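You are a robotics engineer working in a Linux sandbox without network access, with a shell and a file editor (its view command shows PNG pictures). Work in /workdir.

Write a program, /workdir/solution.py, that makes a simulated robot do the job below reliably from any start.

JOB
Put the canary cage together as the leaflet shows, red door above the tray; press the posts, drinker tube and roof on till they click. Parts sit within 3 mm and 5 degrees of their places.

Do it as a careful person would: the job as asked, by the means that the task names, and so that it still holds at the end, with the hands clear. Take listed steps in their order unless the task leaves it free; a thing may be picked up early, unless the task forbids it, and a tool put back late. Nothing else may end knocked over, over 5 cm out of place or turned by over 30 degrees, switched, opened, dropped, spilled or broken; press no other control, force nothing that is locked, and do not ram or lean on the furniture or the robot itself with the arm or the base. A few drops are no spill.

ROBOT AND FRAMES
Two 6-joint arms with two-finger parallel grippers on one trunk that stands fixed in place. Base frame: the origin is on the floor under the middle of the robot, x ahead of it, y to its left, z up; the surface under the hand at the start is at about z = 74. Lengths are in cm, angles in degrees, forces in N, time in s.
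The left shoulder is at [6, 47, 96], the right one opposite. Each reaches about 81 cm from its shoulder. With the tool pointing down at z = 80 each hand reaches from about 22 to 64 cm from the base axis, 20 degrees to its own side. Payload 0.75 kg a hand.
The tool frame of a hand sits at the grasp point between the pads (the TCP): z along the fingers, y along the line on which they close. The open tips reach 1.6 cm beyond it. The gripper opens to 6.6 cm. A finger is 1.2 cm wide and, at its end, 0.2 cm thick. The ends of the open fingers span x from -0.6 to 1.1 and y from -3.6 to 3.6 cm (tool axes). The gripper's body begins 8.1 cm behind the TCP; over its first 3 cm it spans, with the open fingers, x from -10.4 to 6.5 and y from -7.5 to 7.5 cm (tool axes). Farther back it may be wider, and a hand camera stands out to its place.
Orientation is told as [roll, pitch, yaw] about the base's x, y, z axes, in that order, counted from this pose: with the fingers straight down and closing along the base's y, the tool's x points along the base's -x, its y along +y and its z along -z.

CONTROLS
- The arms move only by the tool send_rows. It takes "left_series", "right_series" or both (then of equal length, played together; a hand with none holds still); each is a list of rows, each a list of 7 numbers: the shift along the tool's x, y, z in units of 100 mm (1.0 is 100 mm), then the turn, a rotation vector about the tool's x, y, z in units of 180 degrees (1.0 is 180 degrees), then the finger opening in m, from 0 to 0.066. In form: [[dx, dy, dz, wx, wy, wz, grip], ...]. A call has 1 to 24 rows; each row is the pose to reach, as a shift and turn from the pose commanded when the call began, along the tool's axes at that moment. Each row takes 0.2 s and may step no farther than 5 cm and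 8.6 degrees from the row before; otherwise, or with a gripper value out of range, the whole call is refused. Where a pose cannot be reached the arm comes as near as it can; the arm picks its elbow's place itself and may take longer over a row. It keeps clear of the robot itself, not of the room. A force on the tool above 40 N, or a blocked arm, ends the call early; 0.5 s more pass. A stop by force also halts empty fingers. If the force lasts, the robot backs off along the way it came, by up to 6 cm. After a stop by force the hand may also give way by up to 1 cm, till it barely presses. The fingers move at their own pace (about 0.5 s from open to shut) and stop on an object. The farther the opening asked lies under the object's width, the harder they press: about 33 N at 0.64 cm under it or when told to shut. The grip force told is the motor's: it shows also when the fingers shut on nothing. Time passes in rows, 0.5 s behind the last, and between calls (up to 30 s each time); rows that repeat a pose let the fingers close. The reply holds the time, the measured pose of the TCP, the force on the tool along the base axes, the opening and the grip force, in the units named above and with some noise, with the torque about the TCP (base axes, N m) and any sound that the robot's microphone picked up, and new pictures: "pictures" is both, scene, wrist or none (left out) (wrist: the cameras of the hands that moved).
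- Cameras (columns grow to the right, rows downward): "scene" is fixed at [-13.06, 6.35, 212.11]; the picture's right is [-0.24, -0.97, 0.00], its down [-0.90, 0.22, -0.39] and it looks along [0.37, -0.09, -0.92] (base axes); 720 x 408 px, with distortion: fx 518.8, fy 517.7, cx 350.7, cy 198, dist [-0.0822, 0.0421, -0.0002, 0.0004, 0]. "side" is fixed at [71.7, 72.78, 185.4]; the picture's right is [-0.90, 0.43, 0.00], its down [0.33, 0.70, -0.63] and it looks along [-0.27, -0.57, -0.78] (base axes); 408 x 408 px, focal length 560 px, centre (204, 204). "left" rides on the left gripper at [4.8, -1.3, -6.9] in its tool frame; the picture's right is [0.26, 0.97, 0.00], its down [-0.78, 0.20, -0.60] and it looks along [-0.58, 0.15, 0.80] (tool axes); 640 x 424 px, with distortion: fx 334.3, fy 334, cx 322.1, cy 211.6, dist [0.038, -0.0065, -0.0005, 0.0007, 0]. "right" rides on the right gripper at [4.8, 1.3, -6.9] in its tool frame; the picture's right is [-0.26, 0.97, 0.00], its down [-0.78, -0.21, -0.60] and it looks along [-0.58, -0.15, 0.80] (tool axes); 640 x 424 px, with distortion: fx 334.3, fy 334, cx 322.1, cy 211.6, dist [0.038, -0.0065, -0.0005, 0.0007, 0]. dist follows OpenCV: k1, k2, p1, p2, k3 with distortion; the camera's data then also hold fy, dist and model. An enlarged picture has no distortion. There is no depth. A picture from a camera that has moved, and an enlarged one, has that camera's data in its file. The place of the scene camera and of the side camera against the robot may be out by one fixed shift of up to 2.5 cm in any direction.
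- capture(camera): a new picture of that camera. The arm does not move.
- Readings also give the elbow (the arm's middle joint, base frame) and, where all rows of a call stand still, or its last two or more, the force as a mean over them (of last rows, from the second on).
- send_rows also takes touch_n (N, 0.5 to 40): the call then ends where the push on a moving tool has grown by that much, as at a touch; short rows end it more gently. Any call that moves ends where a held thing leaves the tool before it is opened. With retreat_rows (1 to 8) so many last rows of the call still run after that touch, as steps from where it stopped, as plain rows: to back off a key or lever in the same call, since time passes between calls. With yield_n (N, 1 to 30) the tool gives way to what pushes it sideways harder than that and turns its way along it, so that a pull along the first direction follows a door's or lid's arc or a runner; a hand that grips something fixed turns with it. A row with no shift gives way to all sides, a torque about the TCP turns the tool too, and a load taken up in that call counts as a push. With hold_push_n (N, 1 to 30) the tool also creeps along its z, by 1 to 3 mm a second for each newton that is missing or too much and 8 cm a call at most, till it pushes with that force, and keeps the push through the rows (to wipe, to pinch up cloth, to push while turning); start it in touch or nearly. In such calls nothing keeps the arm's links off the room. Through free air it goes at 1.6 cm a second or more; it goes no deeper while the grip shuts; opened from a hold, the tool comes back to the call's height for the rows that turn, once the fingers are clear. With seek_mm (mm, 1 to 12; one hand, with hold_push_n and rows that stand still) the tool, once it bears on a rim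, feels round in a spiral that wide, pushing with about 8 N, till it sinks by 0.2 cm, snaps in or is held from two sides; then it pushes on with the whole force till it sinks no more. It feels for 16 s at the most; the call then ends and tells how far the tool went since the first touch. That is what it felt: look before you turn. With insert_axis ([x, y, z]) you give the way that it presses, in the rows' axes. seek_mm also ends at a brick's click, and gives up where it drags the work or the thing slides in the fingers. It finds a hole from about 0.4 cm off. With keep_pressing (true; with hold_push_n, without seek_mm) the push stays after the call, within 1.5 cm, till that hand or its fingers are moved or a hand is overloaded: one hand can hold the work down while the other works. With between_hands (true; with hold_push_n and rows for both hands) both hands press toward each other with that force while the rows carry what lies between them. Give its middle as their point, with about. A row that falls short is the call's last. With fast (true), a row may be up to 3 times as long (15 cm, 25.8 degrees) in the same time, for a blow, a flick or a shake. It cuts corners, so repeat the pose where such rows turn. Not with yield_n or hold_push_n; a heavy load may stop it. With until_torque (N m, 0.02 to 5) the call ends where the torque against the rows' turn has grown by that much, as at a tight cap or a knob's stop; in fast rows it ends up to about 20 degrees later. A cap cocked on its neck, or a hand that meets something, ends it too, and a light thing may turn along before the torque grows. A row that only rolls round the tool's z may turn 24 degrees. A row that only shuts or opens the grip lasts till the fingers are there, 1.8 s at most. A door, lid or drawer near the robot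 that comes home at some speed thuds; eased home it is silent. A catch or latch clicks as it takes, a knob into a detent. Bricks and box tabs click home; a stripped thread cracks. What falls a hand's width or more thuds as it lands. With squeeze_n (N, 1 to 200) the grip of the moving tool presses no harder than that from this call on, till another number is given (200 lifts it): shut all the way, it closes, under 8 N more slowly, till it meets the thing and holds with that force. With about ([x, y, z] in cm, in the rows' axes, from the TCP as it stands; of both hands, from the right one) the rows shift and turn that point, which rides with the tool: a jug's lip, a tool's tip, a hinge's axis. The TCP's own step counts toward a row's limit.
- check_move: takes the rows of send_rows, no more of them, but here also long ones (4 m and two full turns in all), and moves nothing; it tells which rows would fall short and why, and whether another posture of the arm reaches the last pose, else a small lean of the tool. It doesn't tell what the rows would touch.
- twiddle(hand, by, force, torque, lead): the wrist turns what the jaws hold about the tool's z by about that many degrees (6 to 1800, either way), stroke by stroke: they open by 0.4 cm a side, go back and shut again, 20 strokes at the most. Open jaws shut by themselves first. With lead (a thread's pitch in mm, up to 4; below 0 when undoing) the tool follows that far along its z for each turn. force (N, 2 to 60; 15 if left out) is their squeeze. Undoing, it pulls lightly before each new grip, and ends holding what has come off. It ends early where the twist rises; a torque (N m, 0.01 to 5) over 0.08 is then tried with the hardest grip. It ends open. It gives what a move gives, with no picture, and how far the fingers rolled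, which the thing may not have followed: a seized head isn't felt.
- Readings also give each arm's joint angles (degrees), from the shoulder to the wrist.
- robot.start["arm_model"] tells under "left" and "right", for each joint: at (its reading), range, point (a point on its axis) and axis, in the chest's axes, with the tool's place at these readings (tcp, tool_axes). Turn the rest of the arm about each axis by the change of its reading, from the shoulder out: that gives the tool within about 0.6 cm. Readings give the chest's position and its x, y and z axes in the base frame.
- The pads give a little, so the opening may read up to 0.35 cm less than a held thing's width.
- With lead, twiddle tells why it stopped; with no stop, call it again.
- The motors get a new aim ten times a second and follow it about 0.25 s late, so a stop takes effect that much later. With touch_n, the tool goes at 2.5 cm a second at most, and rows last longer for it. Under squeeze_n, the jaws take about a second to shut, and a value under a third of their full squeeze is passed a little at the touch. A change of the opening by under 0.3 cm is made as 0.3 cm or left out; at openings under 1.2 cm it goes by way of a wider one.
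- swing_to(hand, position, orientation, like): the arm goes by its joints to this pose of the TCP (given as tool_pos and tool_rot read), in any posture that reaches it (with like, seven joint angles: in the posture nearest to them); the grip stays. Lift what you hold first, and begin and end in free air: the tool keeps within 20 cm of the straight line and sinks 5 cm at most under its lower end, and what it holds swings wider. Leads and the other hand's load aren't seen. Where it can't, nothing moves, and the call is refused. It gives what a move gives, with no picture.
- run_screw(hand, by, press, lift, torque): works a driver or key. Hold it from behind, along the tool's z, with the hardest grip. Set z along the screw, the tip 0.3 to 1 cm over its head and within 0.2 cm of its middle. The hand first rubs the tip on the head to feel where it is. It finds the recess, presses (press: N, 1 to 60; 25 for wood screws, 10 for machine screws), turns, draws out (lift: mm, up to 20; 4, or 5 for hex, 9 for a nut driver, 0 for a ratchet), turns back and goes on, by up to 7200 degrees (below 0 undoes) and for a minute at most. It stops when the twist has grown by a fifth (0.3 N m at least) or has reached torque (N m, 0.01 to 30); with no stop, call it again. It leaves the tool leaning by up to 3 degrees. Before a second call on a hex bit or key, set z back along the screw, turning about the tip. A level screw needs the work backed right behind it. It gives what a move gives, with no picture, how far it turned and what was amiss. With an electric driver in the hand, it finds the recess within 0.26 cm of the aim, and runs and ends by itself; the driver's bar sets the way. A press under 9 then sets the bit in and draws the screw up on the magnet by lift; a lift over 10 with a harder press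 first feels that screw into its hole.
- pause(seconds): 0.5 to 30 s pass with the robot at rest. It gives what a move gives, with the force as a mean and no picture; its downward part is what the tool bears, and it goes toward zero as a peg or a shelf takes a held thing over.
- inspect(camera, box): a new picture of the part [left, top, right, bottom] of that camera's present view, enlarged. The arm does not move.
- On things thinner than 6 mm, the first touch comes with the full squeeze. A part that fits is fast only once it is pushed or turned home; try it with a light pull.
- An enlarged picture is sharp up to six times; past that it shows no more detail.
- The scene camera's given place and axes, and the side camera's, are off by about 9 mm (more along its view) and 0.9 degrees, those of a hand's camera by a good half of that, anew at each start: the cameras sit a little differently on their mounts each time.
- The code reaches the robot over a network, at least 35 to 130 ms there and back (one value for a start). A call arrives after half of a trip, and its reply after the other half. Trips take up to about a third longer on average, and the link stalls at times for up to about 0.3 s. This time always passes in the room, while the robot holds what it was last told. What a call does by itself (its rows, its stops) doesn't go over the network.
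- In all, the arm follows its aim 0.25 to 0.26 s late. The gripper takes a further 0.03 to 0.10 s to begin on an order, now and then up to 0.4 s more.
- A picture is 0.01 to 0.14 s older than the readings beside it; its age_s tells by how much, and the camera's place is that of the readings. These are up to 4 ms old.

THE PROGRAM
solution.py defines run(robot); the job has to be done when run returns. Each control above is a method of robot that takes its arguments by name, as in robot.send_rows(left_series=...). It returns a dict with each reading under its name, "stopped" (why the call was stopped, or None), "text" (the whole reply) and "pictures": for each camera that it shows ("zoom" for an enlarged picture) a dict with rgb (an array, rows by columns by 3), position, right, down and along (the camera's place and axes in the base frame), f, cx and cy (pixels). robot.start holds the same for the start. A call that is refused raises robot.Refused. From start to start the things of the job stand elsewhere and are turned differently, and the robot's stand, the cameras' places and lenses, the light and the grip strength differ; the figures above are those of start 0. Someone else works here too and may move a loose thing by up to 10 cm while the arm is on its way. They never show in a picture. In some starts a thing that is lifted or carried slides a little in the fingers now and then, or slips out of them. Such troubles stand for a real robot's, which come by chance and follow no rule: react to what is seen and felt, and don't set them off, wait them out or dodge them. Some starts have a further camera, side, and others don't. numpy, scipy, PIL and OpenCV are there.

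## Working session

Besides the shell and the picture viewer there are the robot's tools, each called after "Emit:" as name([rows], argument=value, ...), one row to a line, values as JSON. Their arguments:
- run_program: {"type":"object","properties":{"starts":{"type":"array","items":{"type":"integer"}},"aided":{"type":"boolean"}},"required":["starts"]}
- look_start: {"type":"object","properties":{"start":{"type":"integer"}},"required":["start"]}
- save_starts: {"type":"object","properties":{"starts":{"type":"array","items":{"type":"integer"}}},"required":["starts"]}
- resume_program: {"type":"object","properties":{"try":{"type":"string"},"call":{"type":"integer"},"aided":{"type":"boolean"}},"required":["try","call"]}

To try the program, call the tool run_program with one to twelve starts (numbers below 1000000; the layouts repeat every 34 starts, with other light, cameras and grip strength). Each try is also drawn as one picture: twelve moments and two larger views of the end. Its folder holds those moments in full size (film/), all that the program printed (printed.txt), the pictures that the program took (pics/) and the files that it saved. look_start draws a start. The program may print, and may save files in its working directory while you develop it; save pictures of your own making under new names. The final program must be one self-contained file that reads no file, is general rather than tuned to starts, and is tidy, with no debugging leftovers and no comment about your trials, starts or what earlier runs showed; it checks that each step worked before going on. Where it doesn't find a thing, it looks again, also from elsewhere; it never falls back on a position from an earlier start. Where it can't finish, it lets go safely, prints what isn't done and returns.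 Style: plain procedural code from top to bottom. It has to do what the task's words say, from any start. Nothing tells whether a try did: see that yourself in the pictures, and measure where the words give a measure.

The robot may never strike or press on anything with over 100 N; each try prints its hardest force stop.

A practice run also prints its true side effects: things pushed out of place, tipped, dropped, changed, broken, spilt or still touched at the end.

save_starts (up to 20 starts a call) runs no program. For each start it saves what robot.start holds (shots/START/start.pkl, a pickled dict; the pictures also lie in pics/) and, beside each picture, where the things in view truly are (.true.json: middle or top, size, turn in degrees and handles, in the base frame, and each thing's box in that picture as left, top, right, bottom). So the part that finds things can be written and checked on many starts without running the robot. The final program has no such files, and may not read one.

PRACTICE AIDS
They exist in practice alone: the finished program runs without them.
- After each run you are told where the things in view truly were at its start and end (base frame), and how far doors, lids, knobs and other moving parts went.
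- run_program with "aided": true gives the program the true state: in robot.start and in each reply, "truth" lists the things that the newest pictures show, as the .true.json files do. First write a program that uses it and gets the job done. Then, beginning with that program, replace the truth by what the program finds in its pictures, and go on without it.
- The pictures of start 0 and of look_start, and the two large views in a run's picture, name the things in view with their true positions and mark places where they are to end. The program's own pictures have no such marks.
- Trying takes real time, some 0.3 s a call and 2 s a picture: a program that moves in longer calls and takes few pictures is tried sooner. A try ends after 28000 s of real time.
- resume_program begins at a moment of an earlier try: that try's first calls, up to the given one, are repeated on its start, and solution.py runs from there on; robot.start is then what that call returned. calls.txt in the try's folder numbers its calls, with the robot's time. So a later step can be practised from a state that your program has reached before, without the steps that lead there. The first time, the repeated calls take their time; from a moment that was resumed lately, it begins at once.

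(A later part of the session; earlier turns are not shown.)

View /workdir/dev/scenes0.png

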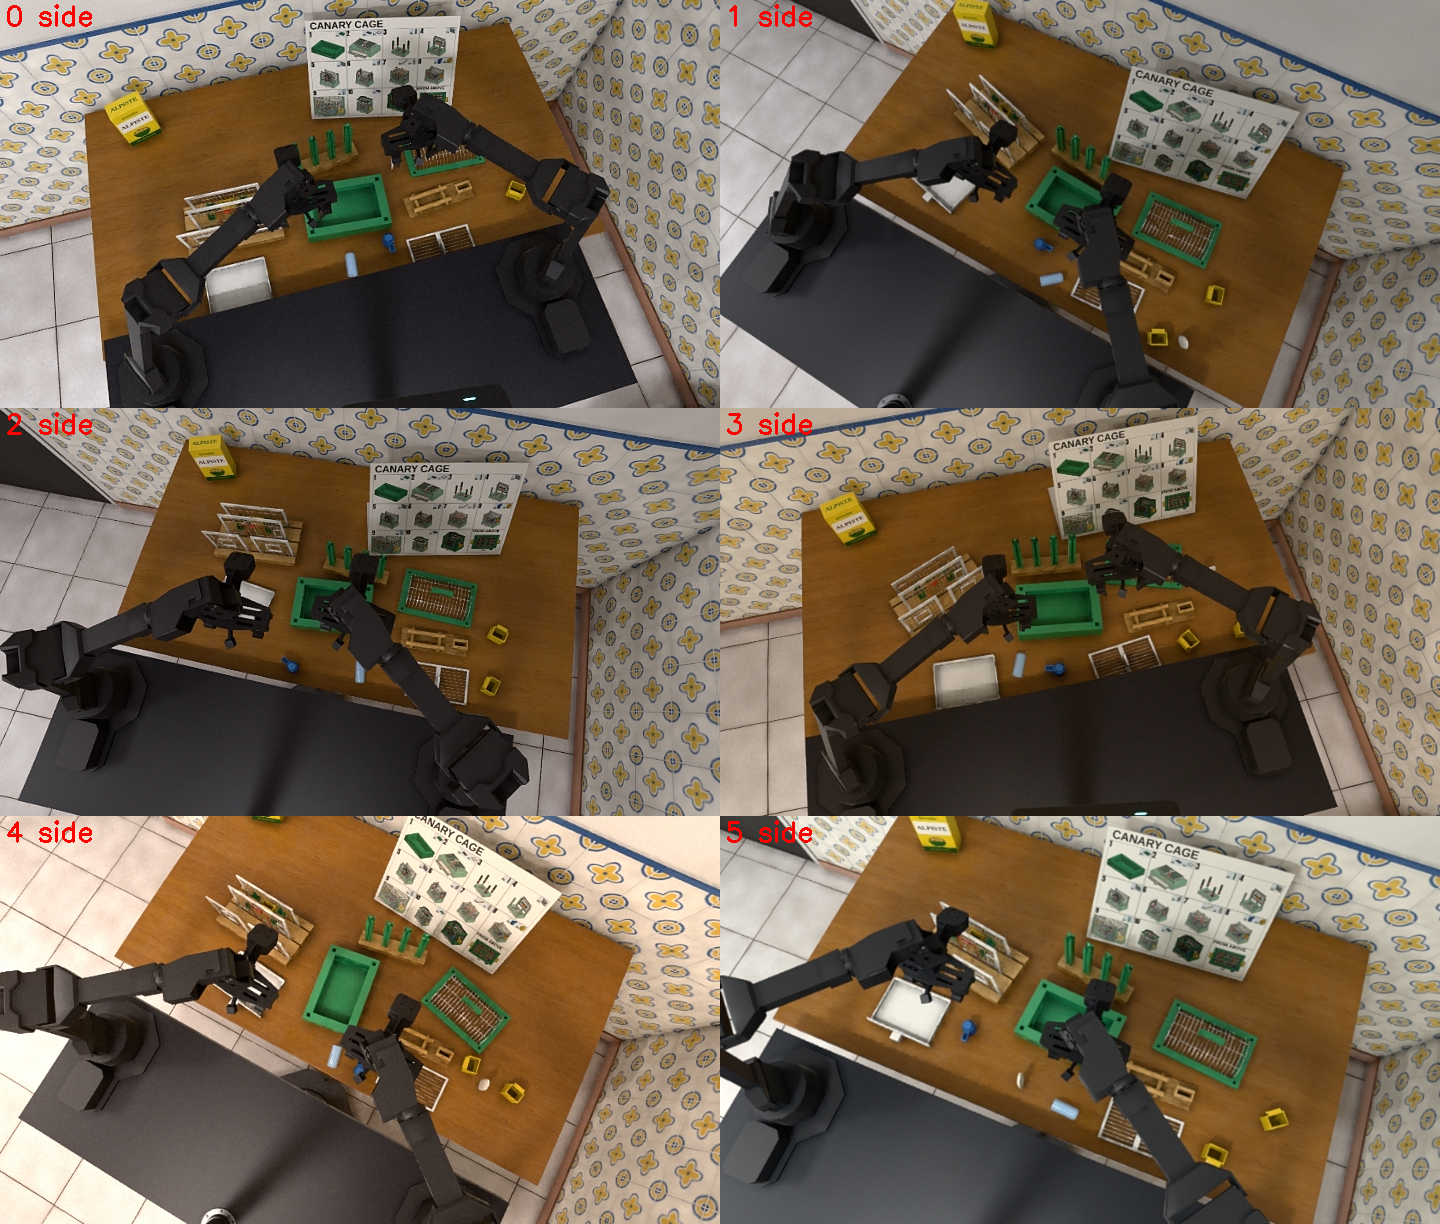

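View /workdir/dev/scenes1.png

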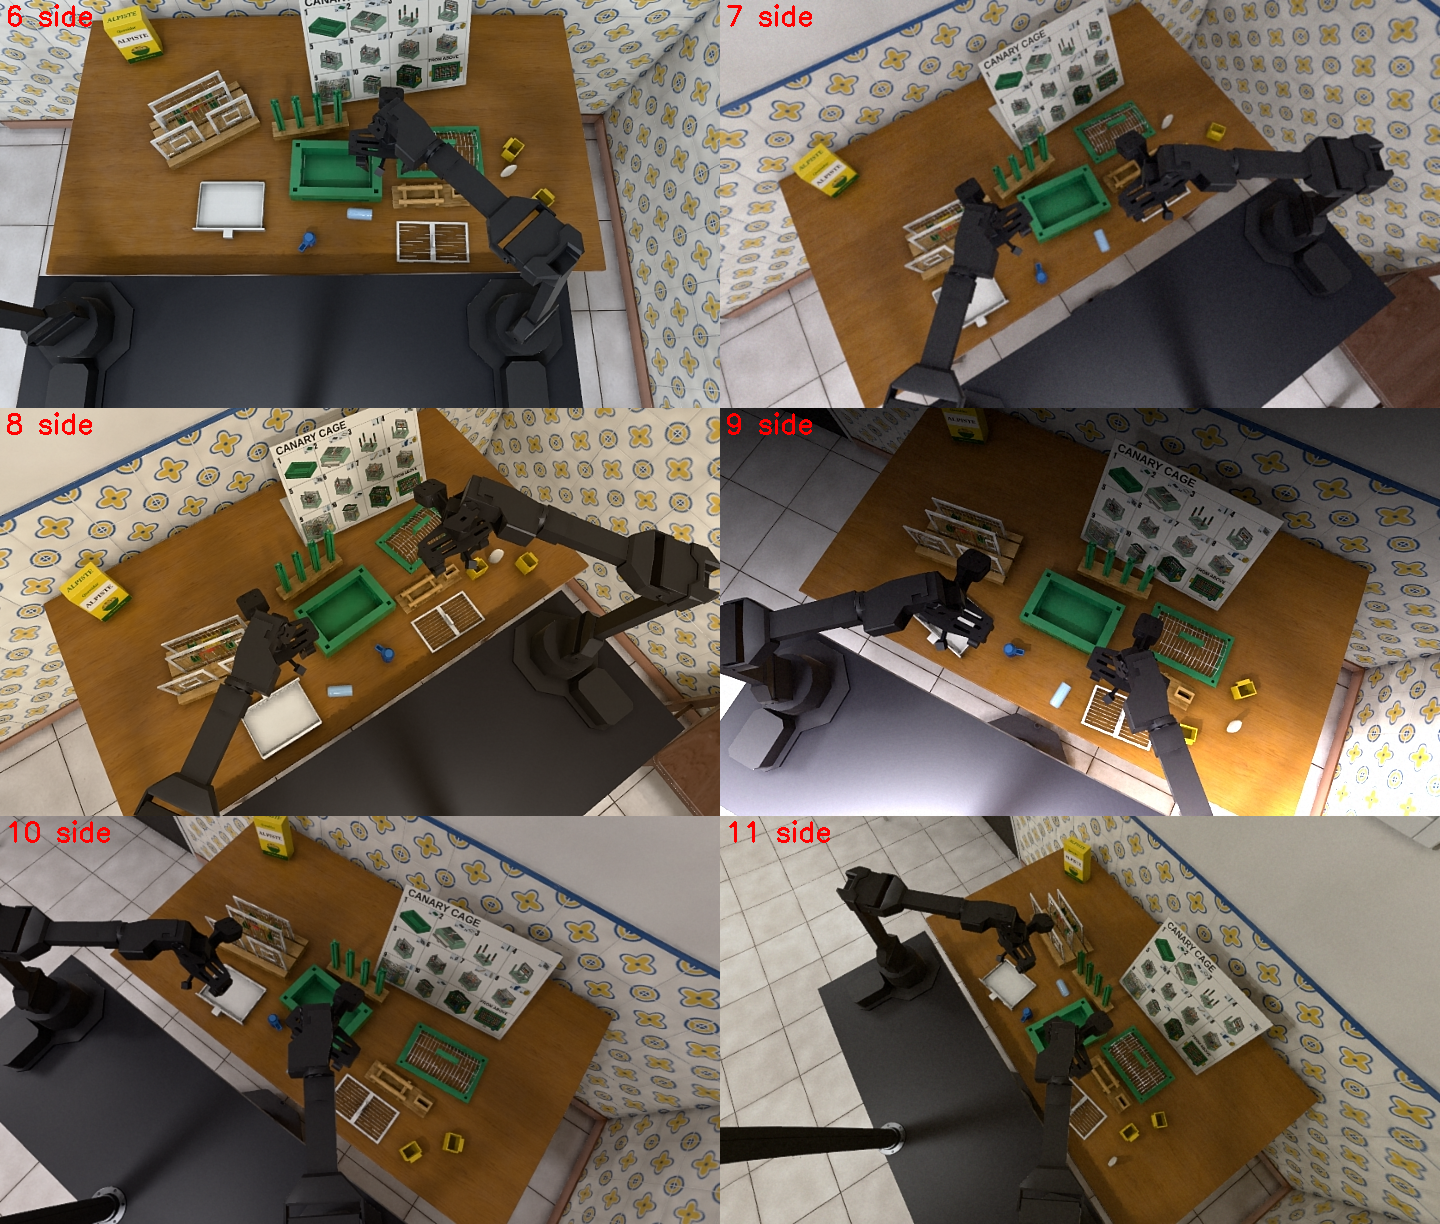

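```bash
cd /workdir; cat > dev/t.py <<'E'
import json,glob,collections
T=collections.defaultdict(list)
for i in range(34):
    t=json.load(open(f'shots/{i}/pics/000_scene.true.json'))['things']
    for th in t:
        T[th['name']].append((i,th))
for n,l in T.items():
    print(n,len(l), set(tuple(th['size']) for i,th in l))
    if n in('cage base',):
        for i,th in l: print('   ',i,th['centre'],th['yaw'],th['tilt'])
    import numpy as np
    c=np.array([th['centre'] for i,th in l]); print('  range',c.min(0),c.max(0), 'yaws',sorted(set(int(th['yaw']) for i,th in l)), 'tilt',set(th['tilt'] for i,th in l), set(k for i,th in l for k in th))
E
python3 dev/t.py
```

```text
cage base 34 {(22.8, 14.8, 4.6)}
    0 [38.9, -5.4, 76.3] 86.0 0
    1 [45.5, -13.0, 76.3] -94.0 0
    2 [43.9, -6.4, 76.3] 95.0 0
    3 [40.8, -7.1, 76.3] 83.0 0
    4 [47.1, 2.5, 76.3] -172.0 0
    5 [45.2, -2.8, 76.3] -94.0 0
    6 [45.4, -8.1, 76.3] -92.0 0
    7 [45.7, -2.2, 76.3] -96.0 0
    8 [45.7, -11.7, 76.3] 94.0 0
    9 [51.3, -0.5, 76.3] -91.0 0
    10 [50.8, -8.6, 76.3] -95.0 0
    11 [39.9, 0.2, 76.3] -5.0 0
    12 [40.6, -11.8, 76.3] 84.0 0
    13 [30.8, -1.6, 76.3] 55.0 0
    14 [40.6, 3.8, 76.3] -94.0 0
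    15 [35.8, -19.3, 76.3] 171.0 0
    16 [50.2, -11.9, 76.3] -86.0 0
    17 [45.0, -6.4, 76.3] -89.0 0
    18 [44.1, -16.5, 76.3] -83.0 0
    19 [45.2, -0.8, 76.3] -86.0 0
    20 [40.1, -5.2, 76.3] 134.0 0
    21 [44.6, -3.0, 76.3] 17.0 0
    22 [40.0, 5.0, 76.3] -90.0 0
    23 [49.1, -12.5, 76.3] -87.0 0
    24 [39.6, -5.4, 76.3] -93.0 0
    25 [51.5, -15.4, 76.3] -88.0 0
    26 [45.0, 0.0, 76.3] -90.0 0
    27 [34.8, -14.0, 76.3] -16.0 0
    28 [40.6, -0.4, 76.3] -60.0 0
    29 [33.3, 3.0, 76.3] 177.0 0
    30 [39.6, 3.8, 76.3] -92.0 0
    31 [46.9, -6.3, 76.3] -91.0 0
    32 [40.5, -1.0, 76.3] -83.0 0
    33 [51.2, -1.8, 76.3] -89.0 0
  range [ 30.8 -19.3  76.3] [51.5  5.  76.3] yaws [-172, -96, -95, -94, -93, -92, -91, -90, -89, -88, -87, -86, -83, -60, -16, -5, 17, 55, 83, 84, 86, 94, 95, 134, 171, 177] tilt {0} {'size', 'yaw', 'box', 'foot_top_z', 'centre', 'tilt', 'name'}
dirt tray 34 {(18.0, 14.8, 2.0)}
  range [23.8 11.1 75. ] [41.  36.3 75. ] yaws [-116, -104, -103, -102, -98, -97, -96, -93, -92, -91, -90, -88, -87, -86, -81, -80, -78, -76, -66, 90] tilt {0} {'size', 'yaw', 'box', 'foot_top_z', 'centre', 'tilt', 'name'}
floor grille 34 {(17.8, 10.2, 2.2)}
  range [ 21.3 -43.4  75.1] [36.3 -2.2 75.1] yaws [-100, -99, -98, -96, -95, -93, -92, -91, -90, -89, -88, -87, -86, -85, -84, -83, -81, -80, -79, 90, 114] tilt {0} {'size', 'yaw', 'box', 'foot_top_z', 'centre', 'tilt', 'name'}
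door panel 34 {(19.0, 1.6, 13.9)}
  range [43.3 15.5 81.5] [66.  40.3 81.5] yaws [-123, -113, -108, -107, -106, -104, -103, -102, -101, -100, -99, -96, -94, -93, -92, -91, -90, -89, -87, -86, -84, -83, -82, -68, -66, -61] tilt {2} {'size', 'yaw', 'box', 'foot_top_z', 'centre', 'tilt', 'name'}
clip panel 34 {(19.0, 1.9, 13.9)}
  range [46.4 14.2 81.5] [69.1 40.4 81.5] yaws [57, 67, 72, 73, 74, 76, 77, 78, 79, 80, 81, 84, 86, 87, 88, 89, 90, 91, 93, 94, 96, 97, 98, 112, 114, 119] tilt {3} {'size', 'yaw', 'box', 'foot_top_z', 'centre', 'tilt', 'name'}
end panel 68 {(11.0, 0.4, 13.9)}
  range [37.4  8.8 81.5] [61.7 47.4 81.5] yaws [-123, -113, -108, -107, -106, -104, -103, -102, -101, -100, -99, -96, -94, -93, -92, -91, -90, -89, -87, -86, -84, -83, -82, -68, -66, -61] tilt {2} {'size', 'yaw', 'box', 'foot_top_z', 'centre', 'tilt', 'name'}
perch 68 {(1.2, 11.3, 1.2)}
  range [ 32.  -43.2  75.8] [ 51.9 -16.6  75.8] yaws [-6, -5, -4, -3, 0, 1, 2, 3, 4, 5, 7, 8] tilt {0} {'size', 'yaw', 'box', 'foot_top_z', 'centre', 'tilt', 'name'}
cuttlebone 34 {(3.2, 1.0, 7.0)}
  range [ 23.3 -62.2  77.5] [61.4  3.  77.5] yaws [-178, -172, -170, -169, -167, -149, -144, -136, -130, -88, -86, -85, -45, -29, -26, -25, -11, -9, 2, 4, 6, 16, 23, 27, 30, 41, 64, 83, 101, 125, 162, 174] tilt {0} {'size', 'yaw', 'box', 'foot_top_z', 'centre', 'tilt', 'name'}
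seed feeder 68 {(4.4, 4.0, 4.0)}
  range [ 22.8 -70.2  76. ] [62.2 -2.4 76. ] yaws [-179, -177, -166, -165, -161, -159, -158, -156, -139, -138, -137, -133, -127, -115, -109, -105, -104, -101, -98, -96, -90, -89, -79, -68, -63, -54, -49, -45, -42, -21, -19, 4, 6, 8, 9, 11, 16, 25, 28, 35, 38, 39, 52, 63, 65, 86, 88, 93, 96, 101, 107, 120, 135, 148, 149, 150, 151, 158, 165, 171, 175, 177, 178, 179] tilt {0} {'size', 'yaw', 'box', 'foot_top_z', 'centre', 'tilt', 'name'}
drinker foot 34 {(3.0, 5.3, 4.2)}
  range [ 24.1 -24.5  76.1] [69.  33.1 76.1] yaws [-178, -168, -157, -153, -146, -144, -106, -90, -87, -71, -70, -68, -67, -42, -27, -20, -14, -12, -6, 0, 27, 39, 55, 93, 95, 99, 104, 122, 142, 162, 164, 172] tilt {0} {'size', 'yaw', 'box', 'foot_top_z', 'centre', 'tilt', 'name'}
corner post 102 {(1.8, 1.8, 16.9)}
  range [ 52.  -19.3  83. ] [66.1 16.2 83. ] yaws [-106, -99, -98, -97, -96, -95, -94, -93, -91, -90, -89, -88, -86, -85, -84, -82, -81, -78, -75] tilt {0} {'size', 'yaw', 'box', 'foot_top_z', 'centre', 'tilt', 'name'}
```

```bash
cd /workdir; cat > solution.py <<'E'
import numpy as np, cv2
def run(robot):
    print(robot.start.get('truth'))
    print([m for m in dir(robot)])
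    for k,box in enumerate([[380,45,570,185],[400,60,470,110],[450,60,520,110],[470,70,560,130],[390,85,460,135],[440,95,510,145],[380,110,450,160],[430,120,510,180]]):
        r=robot.inspect(camera='scene',box=box)
        p=r['pictures']['zoom']
        print({a:(b if a!='rgb' else b.shape) for a,b in p.items()}, r['text'])
E
```

```text
(no output)
```

Emit:
run_program(starts=[1], aided=true)

```text
start 1: the program ran to its end; ended at 1 s after 8 calls; force stops 0; side effects: none; picture: runs/003_start1/film.png
truly, at the start (base frame, cm): cage base middle [45.5, -13.0, 76.3], turned -94.0 degrees; dirt tray middle [34.9, 25.3, 75.0], turned -102.0 degrees; floor grille middle [29.3, -32.1, 75.1], turned -87.0 degrees; door panel middle [58.8, 19.4, 81.5], turned -107.0 degrees; clip panel middle [61.7, 18.5, 81.5], turned 73.0 degrees; end panel middle [55.4, 28.0, 81.5], turned -107.0 degrees; end panel middle [51.2, 14.2, 81.5], turned -107.0 degrees; perch middle [37.9, -34.0, 75.8], turned 0.0 degrees; perch middle [41.5, -34.0, 75.8], turned 0.0 degrees; cuttlebone middle [26.8, -54.9, 77.5], turned -144.0 degrees; seed feeder middle [25.0, -48.7, 76.0], turned -63.0 degrees; seed feeder middle [41.8, -57.6, 76.0], turned 11.0 degrees; drinker foot middle [32.1, -10.7, 76.1], turned -178.0 degrees; corner post middle [60.0, -1.4, 83.0], turned -98.0 degrees; corner post middle [59.3, -6.4, 83.0], turned -98.0 degrees; corner post middle [58.6, -11.3, 83.0], turned -98.0 degrees
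truly, at the end (base frame, cm): cage base middle [45.5, -13.0, 76.3], turned -94.0 degrees; dirt tray middle [34.9, 25.3, 75.0], turned -102.0 degrees; floor grille middle [29.3, -32.1, 75.1], turned -87.0 degrees; door panel middle [58.8, 19.4, 81.5], turned -107.0 degrees; clip panel middle [61.7, 18.5, 81.5], turned 73.0 degrees; end panel middle [55.4, 28.0, 81.5], turned -107.0 degrees; end panel middle [51.2, 14.2, 81.5], turned -107.0 degrees; perch middle [37.9, -34.0, 75.8], turned 0.0 degrees; perch middle [41.5, -34.0, 75.8], turned 0.0 degrees; cuttlebone middle [26.8, -54.9, 77.5], turned -144.0 degrees; seed feeder middle [25.0, -48.7, 76.0], turned -63.0 degrees; seed feeder middle [41.8, -57.6, 76.0], turned 11.0 degrees; drinker foot middle [32.1, -10.7, 76.1], turned -178.0 degrees; corner post middle [60.0, -1.4, 83.0], turned -98.0 degrees; corner post middle [59.3, -6.4, 83.0], turned -98.0 degrees; corner post middle [58.6, -11.3, 83.0], turned -98.0 degrees
_str__', '__subclasshook__', '__weakref__', '_answer', '_n', 'start']
{'position': array([ 21.75, -27.08, 183.93]), 'right': array([ 0.4793, -0.8776,  0.    ]), 'down': array([-0.845 , -0.4615, -0.2703]), 'along': array([ 0.2372,  0.1296, -0.9628]), 'f': 1110.9, 'cx': -2.4, 'cy': 448.3, 'age_s': 0.07, 'rgb': (411, 720, 3)} 2.84 times; it has an f, cx and cy of its own
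{'position': array([ 21.75, -27.08, 183.93]), 'right': array([ 0.4793, -0.8776,  0.    ]), 'down': array([-0.845 , -0.4615, -0.2703]), 'along': array([ 0.2372,  0.1296, -0.9628]), 'f': 3105.4, 'cx': -317.5, 'cy': 1114.4, 'age_s': 0.067, 'rgb': (411, 720, 3)} 7.93 times; it has an f, cx and cy of its own
{'position': array([ 21.75, -27.08, 183.93]), 'right': array([ 0.4793, -0.8776,  0.    ]), 'down': array([-0.845 , -0.4615, -0.2703]), 'along': array([ 0.2372,  0.1296, -0.9628]), 'f': 3074.7, 'cx': -713.0, 'cy': 1110.1, 'age_s': 0.074, 'rgb': (411, 720, 3)} 7.86 times; it has an f, cx and cy of its own
{'position': array([ 21.75, -27.08, 183.93]), 'right': array([ 0.4793, -0.8776,  0.    ]), 'down': array([-0.845 , -0.4615, -0.2703]), 'along': array([ 0.2372,  0.1296, -0.9628]), 'f': 2560.2, 'cx': -736.4, 'cy': 861.2, 'age_s': 0.072, 'rgb': (411, 720, 3)} 6.54 times; it has an f, cx and cy of its own
{'position': array([ 21.75, -27.08, 183.93]), 'right': array([ 0.4793, -0.8776,  0.    ]), 'down': array([-0.845 , -0.4615, -0.2703]), 'along': array([ 0.2372,  0.1296, -0.9628]), 'f': 3142.0, 'cx': -242.4, 'cy': 919.8, 'age_s': 0.069, 'rgb': (411, 720, 3)} 8.03 times; it has an f, cx and cy of its own
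{'position': array([ 21.75, -27.08, 183.93]), 'right': array([ 0.4793, -0.8776,  0.    ]), 'down': array([-0.845 , -0.4615, -0.2703]), 'along': array([ 0.2372,  0.1296, -0.9628]), 'f': 3121.0, 'cx': -643.9, 'cy': 837.2, 'age_s': 0.086, 'rgb': (411, 720, 3)} 7.97 times; it has an f, cx and cy of its own
{'position': array([ 21.75, -27.08, 183.93]), 'right': array([ 0.4793, -0.8776,  0.    ]), 'down': array([-0.845 , -0.4615, -0.2703]), 'along': array([ 0.2372,  0.1296, -0.9628]), 'f': 3168.7, 'cx': -164.3, 'cy': 720.1, 'age_s': 0.083, 'rgb': (411, 720, 3)} 8.10 times; it has an f, cx and cy of its own
{'position': array([ 21.75, -27.08, 183.93]), 'right': array([ 0.4793, -0.8776,  0.    ]), 'down': array([-0.845 , -0.4615, -0.2703]), 'along': array([ 0.2372,  0.1296, -0.9628]), 'f': 2628.6, 'cx': -450.2, 'cy': 533.0, 'age_s': 0.07, 'rgb': (411, 720, 3)} 6.72 times; it has an f, cx and cy of its own
```

```bash
cd /workdir; ls -R runs/003_start1; cat runs/003_start1/printed.txt | head -c 1000; cat runs/003_start1/calls.txt
```

```text
runs/003_start1:
calls.txt
film
film.png
pics
printed.txt
solution.py

runs/003_start1/film:
00_0s.png
01_0s.png
02_0s.png
03_0s.png
04_0s.png
05_0s.png
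06_1s.png
07_1s.png
08_1s.png
09_1s.png
10_1s.png
11_1s.png

runs/003_start1/pics:
000_left.json
000_left.png
000_right.json
000_right.png
000_scene.json
000_scene.png
000_side.json
000_side.png
001_zoom.json
001_zoom.png
002_zoom.json
002_zoom.png
003_zoom.json
003_zoom.png
004_zoom.json
004_zoom.png
005_zoom.json
005_zoom.png
006_zoom.json
006_zoom.png
007_zoom.json
007_zoom.png
008_zoom.json
008_zoom.png
[{'name': 'cage base', 'centre': [45.5, -13.0, 76.3], 'size': [22.8, 14.8, 4.6], 'yaw': -94.0, 'tilt': 0, 'foot_top_z': [74.0, 78.6]}, {'name': 'dirt tray', 'centre': [34.9, 25.3, 75.0], 'size': [18.0, 14.8, 2.0], 'yaw': -102.0, 'tilt': 0, 'foot_top_z': [74.0, 76.0]}, {'name': 'floor grille', 'centre': [29.3, -32.1, 75.1], 'size': [17.8, 10.2, 2.2], 'yaw': -87.0, 'tilt': 0, 'foot_top_z': [74.0, 76.2]}, {'name': 'door panel', 'centre': [58.8, 19.4, 81.5], 'size': [19.0, 1.6, 13.9], 'yaw': -107.0, 'tilt': 2, 'foot_top_z': [74.6, 88.5]}, {'name': 'clip panel', 'centre': [61.7, 18.5, 81.5], 'size': [19.0, 1.9, 13.9], 'yaw': 73.0, 'tilt': 3, 'foot_top_z': [74.5, 88.5]}, {'name': 'end panel', 'centre': [55.4, 28.0, 81.5], 'size': [11.0, 0.4, 13.9], 'yaw': -107.0, 'tilt': 2, 'foot_top_z': [74.6, 88.5]}, {'name': 'end panel', 'centre': [51.2, 14.2, 81.5], 'size': [11.0, 0.4, 13.9], 'yaw': -107.0, 'tilt': 2, 'foot_top_z': [74.6, 88.5]}, {'name': 'perch', 'centre': [37.9, -34.0, 75.8], 'size': [1 0.1 s inspect
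2 0.2 s inspect
3 0.4 s inspect
4 0.5 s inspect
5 0.6 s inspect
6 0.8 s inspect
7 0.9 s inspect
8 1.0 s inspect
```

View /workdir/runs/003_start1/film.png

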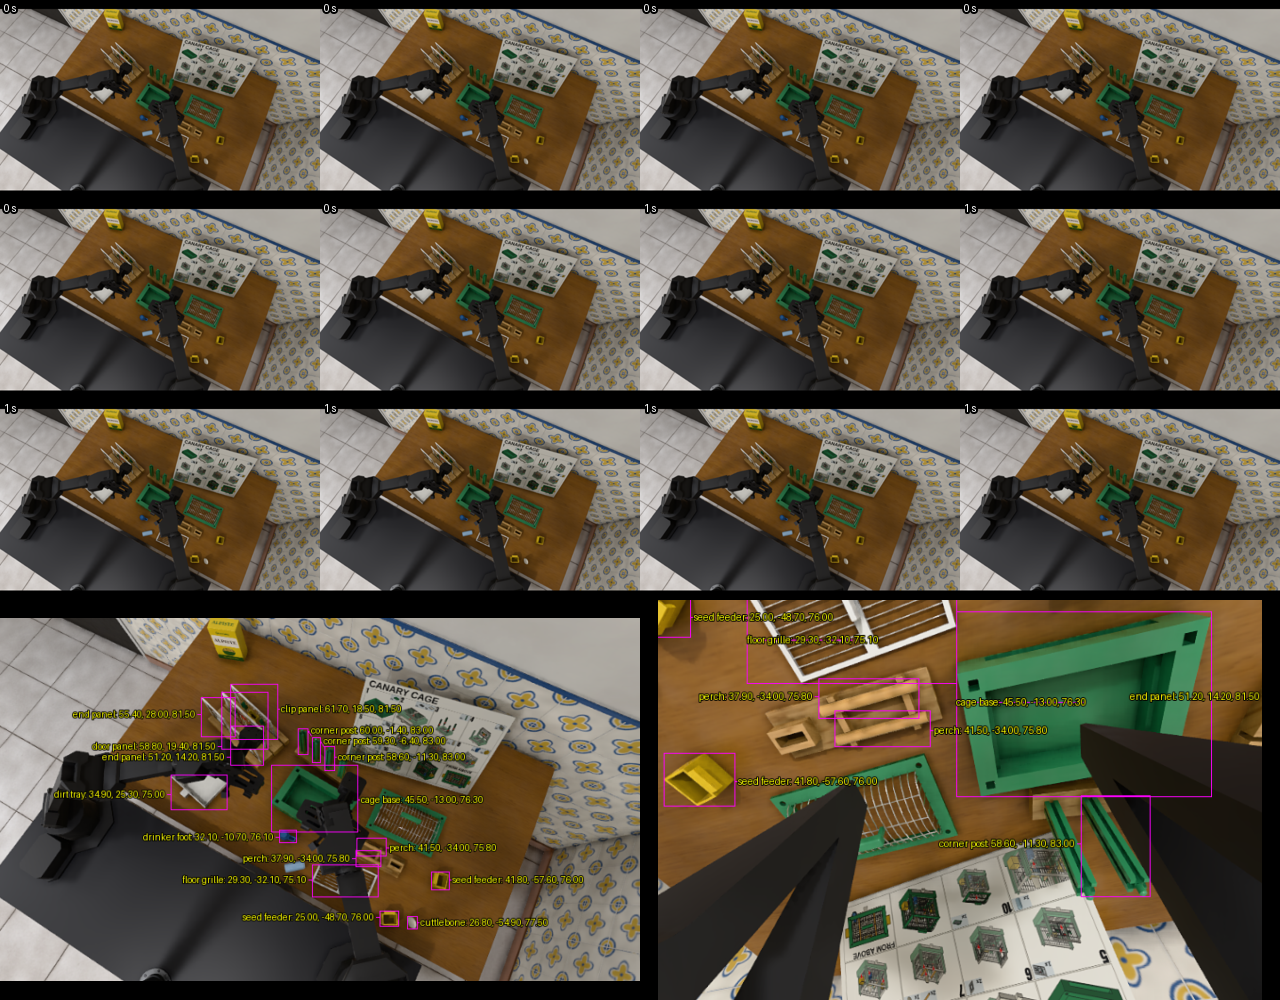

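```bash
cd /workdir; cat > dev/mont.py <<'E'
import sys, cv2, numpy as np
out=sys.argv[1]; cols=int(sys.argv[2]); sc=float(sys.argv[3]); fs=sys.argv[4:]
ims=[]
for f in fs:
    im=cv2.imread(f)
    if sc!=1: im=cv2.resize(im,None,fx=sc,fy=sc,interpolation=cv2.INTER_AREA if sc<1 else cv2.INTER_CUBIC)
    cv2.putText(im,f.split('/')[-1][:-4],(3,14),0,0.5,(0,0,255),1)
    ims.append(im)
H=max(i.shape[0] for i in ims);W=max(i.shape[1] for i in ims)
ims=[cv2.copyMakeBorder(i,0,H-i.shape[0],0,W-i.shape[1],0) for i in ims]
while len(ims)%cols: ims.append(np.zeros_like(ims[0]))
g=np.vstack([np.hstack(ims[r:r+cols]) for r in range(0,len(ims),cols)])
cv2.imwrite(out,g)
E
python3 dev/mont.py dev/o.png 2 1 runs/003_start1/pics/00[1-8]_zoom.png
```

```text
(no output)
```

View /workdir/dev/o.png

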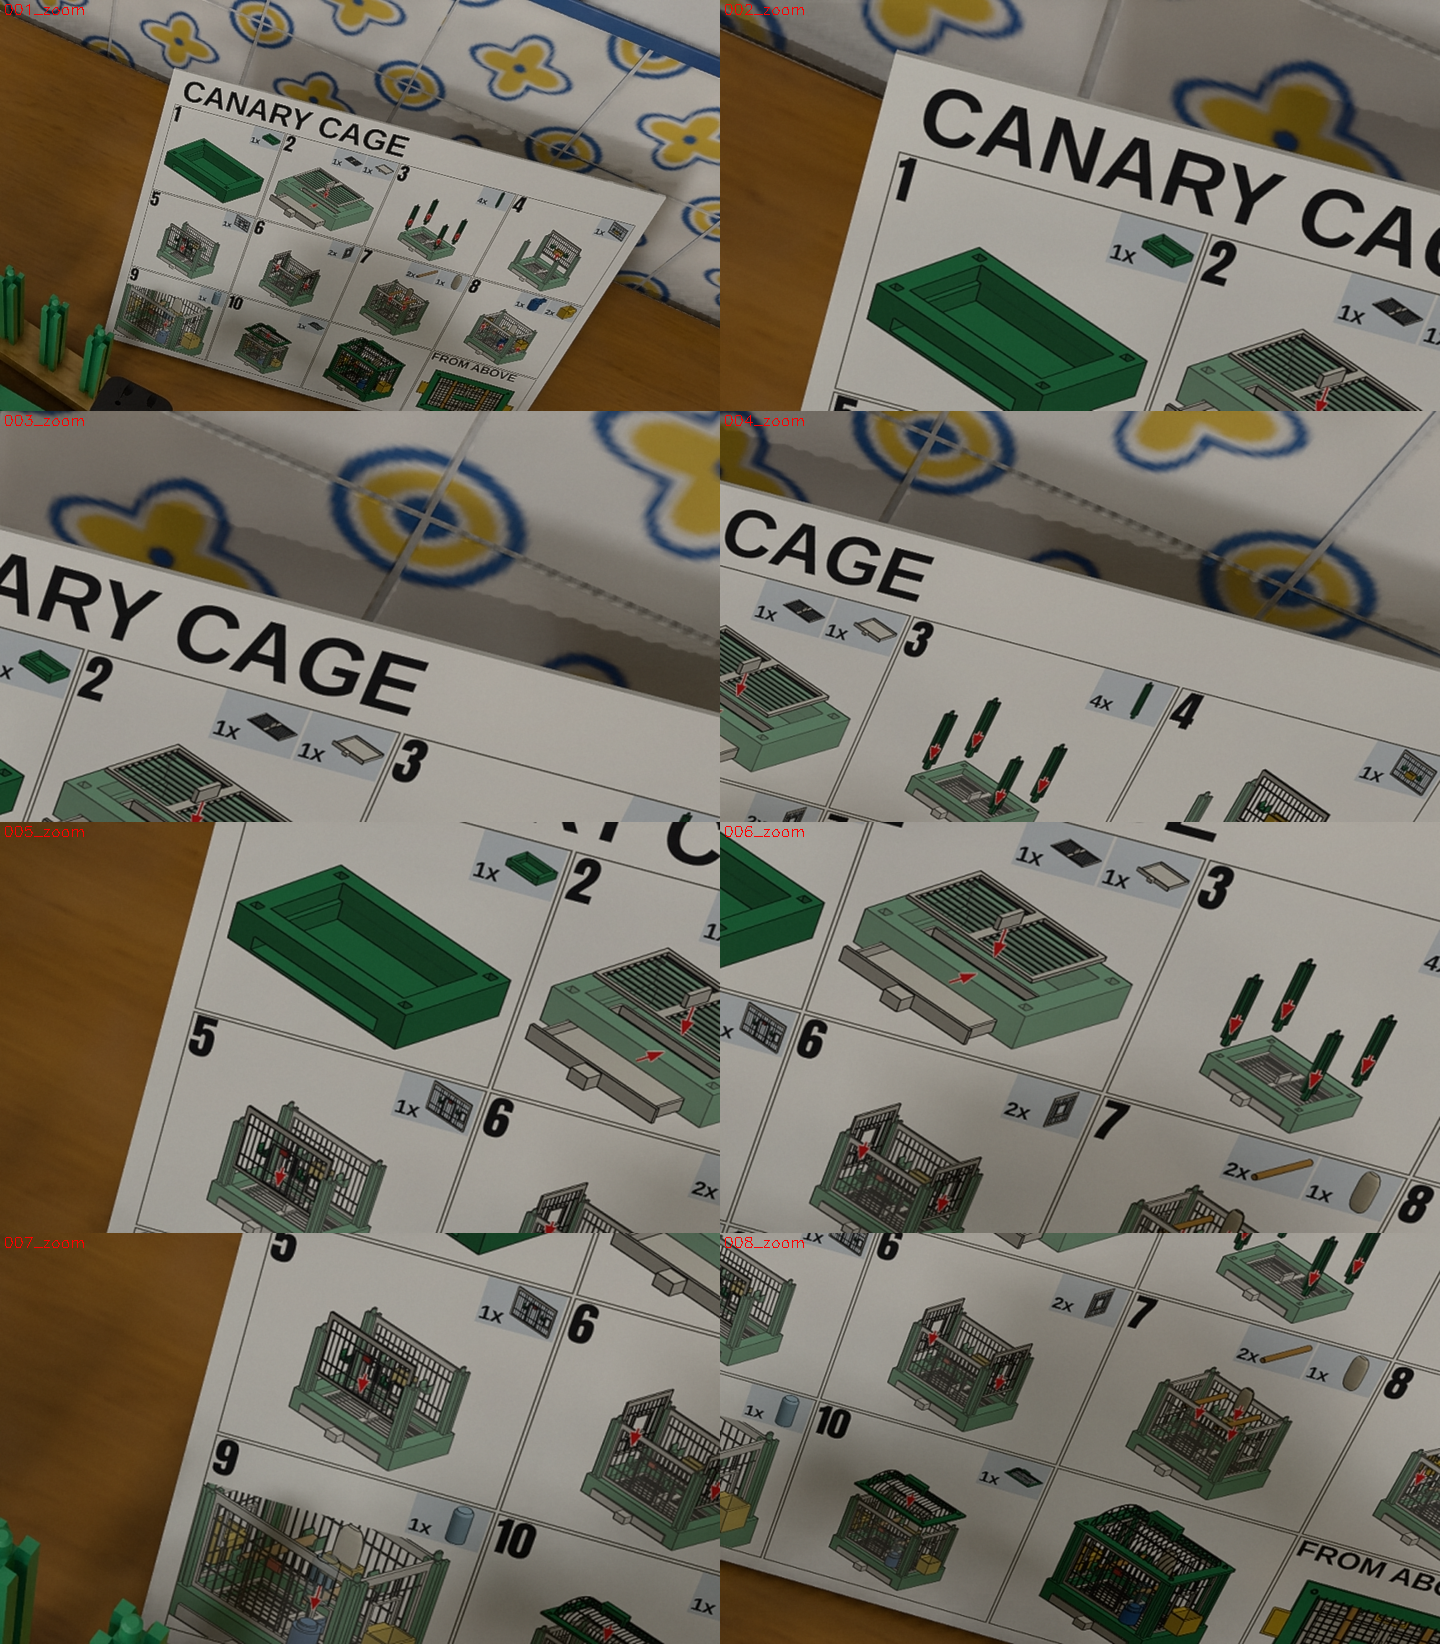

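```bash
cd /workdir; cat > solution.py <<'E'
import numpy as np, cv2, os, sys
def run(robot):
    print(os.getcwd(), os.path.exists('/workdir/dev'), os.cpu_count())
    # tilt right hand so that the leaflet is central
    rows=[[-0.02*k,0,0,0,-k*3/180,0,0.066] for k in range(1,8)]
    r=robot.send_rows(right_series=rows,pictures='wrist')
    print(r['text'])
    print(r.keys())
    for box in [[210,255,290,310],[275,255,355,310],[345,255,425,310],[420,255,500,310]]:
        pass
E
cat > solution.py <<'E'
import numpy as np, cv2, os, sys
def run(robot):
    print(os.getcwd(), os.path.exists('/workdir/dev'), os.cpu_count())
    for box in [[205,255,295,315],[270,255,360,315],[345,255,435,315],[415,255,505,315],[200,315,290,390],[265,315,355,390],[345,315,435,390],[425,315,515,390]]:
        r=robot.inspect(camera='right',box=box)
        print(r['text'])
E
```

```text
(no output)
```

Emit:
run_program(starts=[0])

```text
start 0: the program ran to its end; ended at 1 s after 8 calls; force stops 0; side effects: none; picture: runs/004_start0/film.png
truly, at the start (base frame, cm): cage base middle [38.9, -5.4, 76.3], turned 86.0 degrees; dirt tray middle [23.8, 27.4, 75.0], turned -90.0 degrees; floor grille middle [21.3, -28.2, 75.1], turned -90.0 degrees; door panel middle [43.3, 25.3, 81.5], turned -91.0 degrees; clip panel middle [46.4, 25.2, 81.5], turned 89.0 degrees; end panel middle [37.8, 32.6, 81.5], turned -91.0 degrees; end panel middle [37.4, 18.2, 81.5], turned -91.0 degrees; perch middle [33.9, -29.2, 75.8], turned 5.0 degrees; perch middle [37.5, -28.9, 75.8], turned 5.0 degrees; cuttlebone middle [48.9, -22.0, 77.5], turned -25.0 degrees; seed feeder middle [40.3, -56.2, 76.0], turned -137.0 degrees; seed feeder middle [31.6, -53.0, 76.0], turned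 52.0 degrees; drinker foot middle [25.9, -14.4, 76.1], turned 95.0 degrees; corner post middle [53.7, 4.4, 83.0], turned -82.0 degrees; corner post middle [54.4, -0.6, 83.0], turned -82.0 degrees; corner post middle [55.1, -5.5, 83.0], turned -82.0 degrees
truly, at the end (base frame, cm): cage base middle [38.9, -5.4, 76.3], turned 86.0 degrees; dirt tray middle [23.8, 27.4, 75.0], turned -90.0 degrees; floor grille middle [21.3, -28.2, 75.1], turned -90.0 degrees; door panel middle [43.3, 25.3, 81.5], turned -91.0 degrees; clip panel middle [46.4, 25.2, 81.5], turned 89.0 degrees; end panel middle [37.8, 32.6, 81.5], turned -91.0 degrees; end panel middle [37.4, 18.2, 81.5], turned -91.0 degrees; perch middle [33.9, -29.2, 75.8], turned 5.0 degrees; perch middle [37.5, -28.9, 75.8], turned 5.0 degrees; cuttlebone middle [48.9, -22.0, 77.5], turned -25.0 degrees; seed feeder middle [40.3, -56.2, 76.0], turned -137.0 degrees; seed feeder middle [31.6, -53.0, 76.0], turned 52.0 degrees; drinker foot middle [25.9, -14.4, 76.1], turned 95.0 degrees; corner post middle [53.7, 4.4, 83.0], turned -82.0 degrees; corner post middle [54.4, -0.6, 83.0], turned -82.0 degrees; corner post middle [55.1, -5.5, 83.0], turned -82.0 degrees
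/workdir/runs/004_start0 True 2
7.06 times; it has an f, cx and cy of its own
7.07 times; it has an f, cx and cy of its own
7.06 times; it has an f, cx and cy of its own
7.05 times; it has an f, cx and cy of its own
5.70 times; it has an f, cx and cy of its own
5.72 times; it has an f, cx and cy of its own
5.70 times; it has an f, cx and cy of its own
5.69 times; it has an f, cx and cy of its own
```

```bash
cd /workdir; cat > dev/rot.py <<'E'
import sys, cv2, numpy as np
out=sys.argv[1]; cols=int(sys.argv[2]); sc=float(sys.argv[3]); fs=sys.argv[4:]
ims=[]
for f in fs:
    im=cv2.imread(f)[::-1,::-1].copy()
    if sc!=1: im=cv2.resize(im,None,fx=sc,fy=sc,interpolation=cv2.INTER_AREA if sc<1 else cv2.INTER_CUBIC)
    cv2.putText(im,f.split('/')[-1][:-4],(3,14),0,0.5,(0,0,255),1)
    ims.append(im)
H=max(i.shape[0] for i in ims);W=max(i.shape[1] for i in ims)
ims=[cv2.copyMakeBorder(i,0,H-i.shape[0],0,W-i.shape[1],0) for i in ims]
while len(ims)%cols: ims.append(np.zeros_like(ims[0]))
g=np.vstack([np.hstack(ims[r:r+cols]) for r in range(0,len(ims),cols)])
cv2.imwrite(out,g)
E
python3 dev/rot.py dev/o.png 2 1.3 runs/004_start0/pics/00[1-6]_zoom.png
```

```text
(no output)
```

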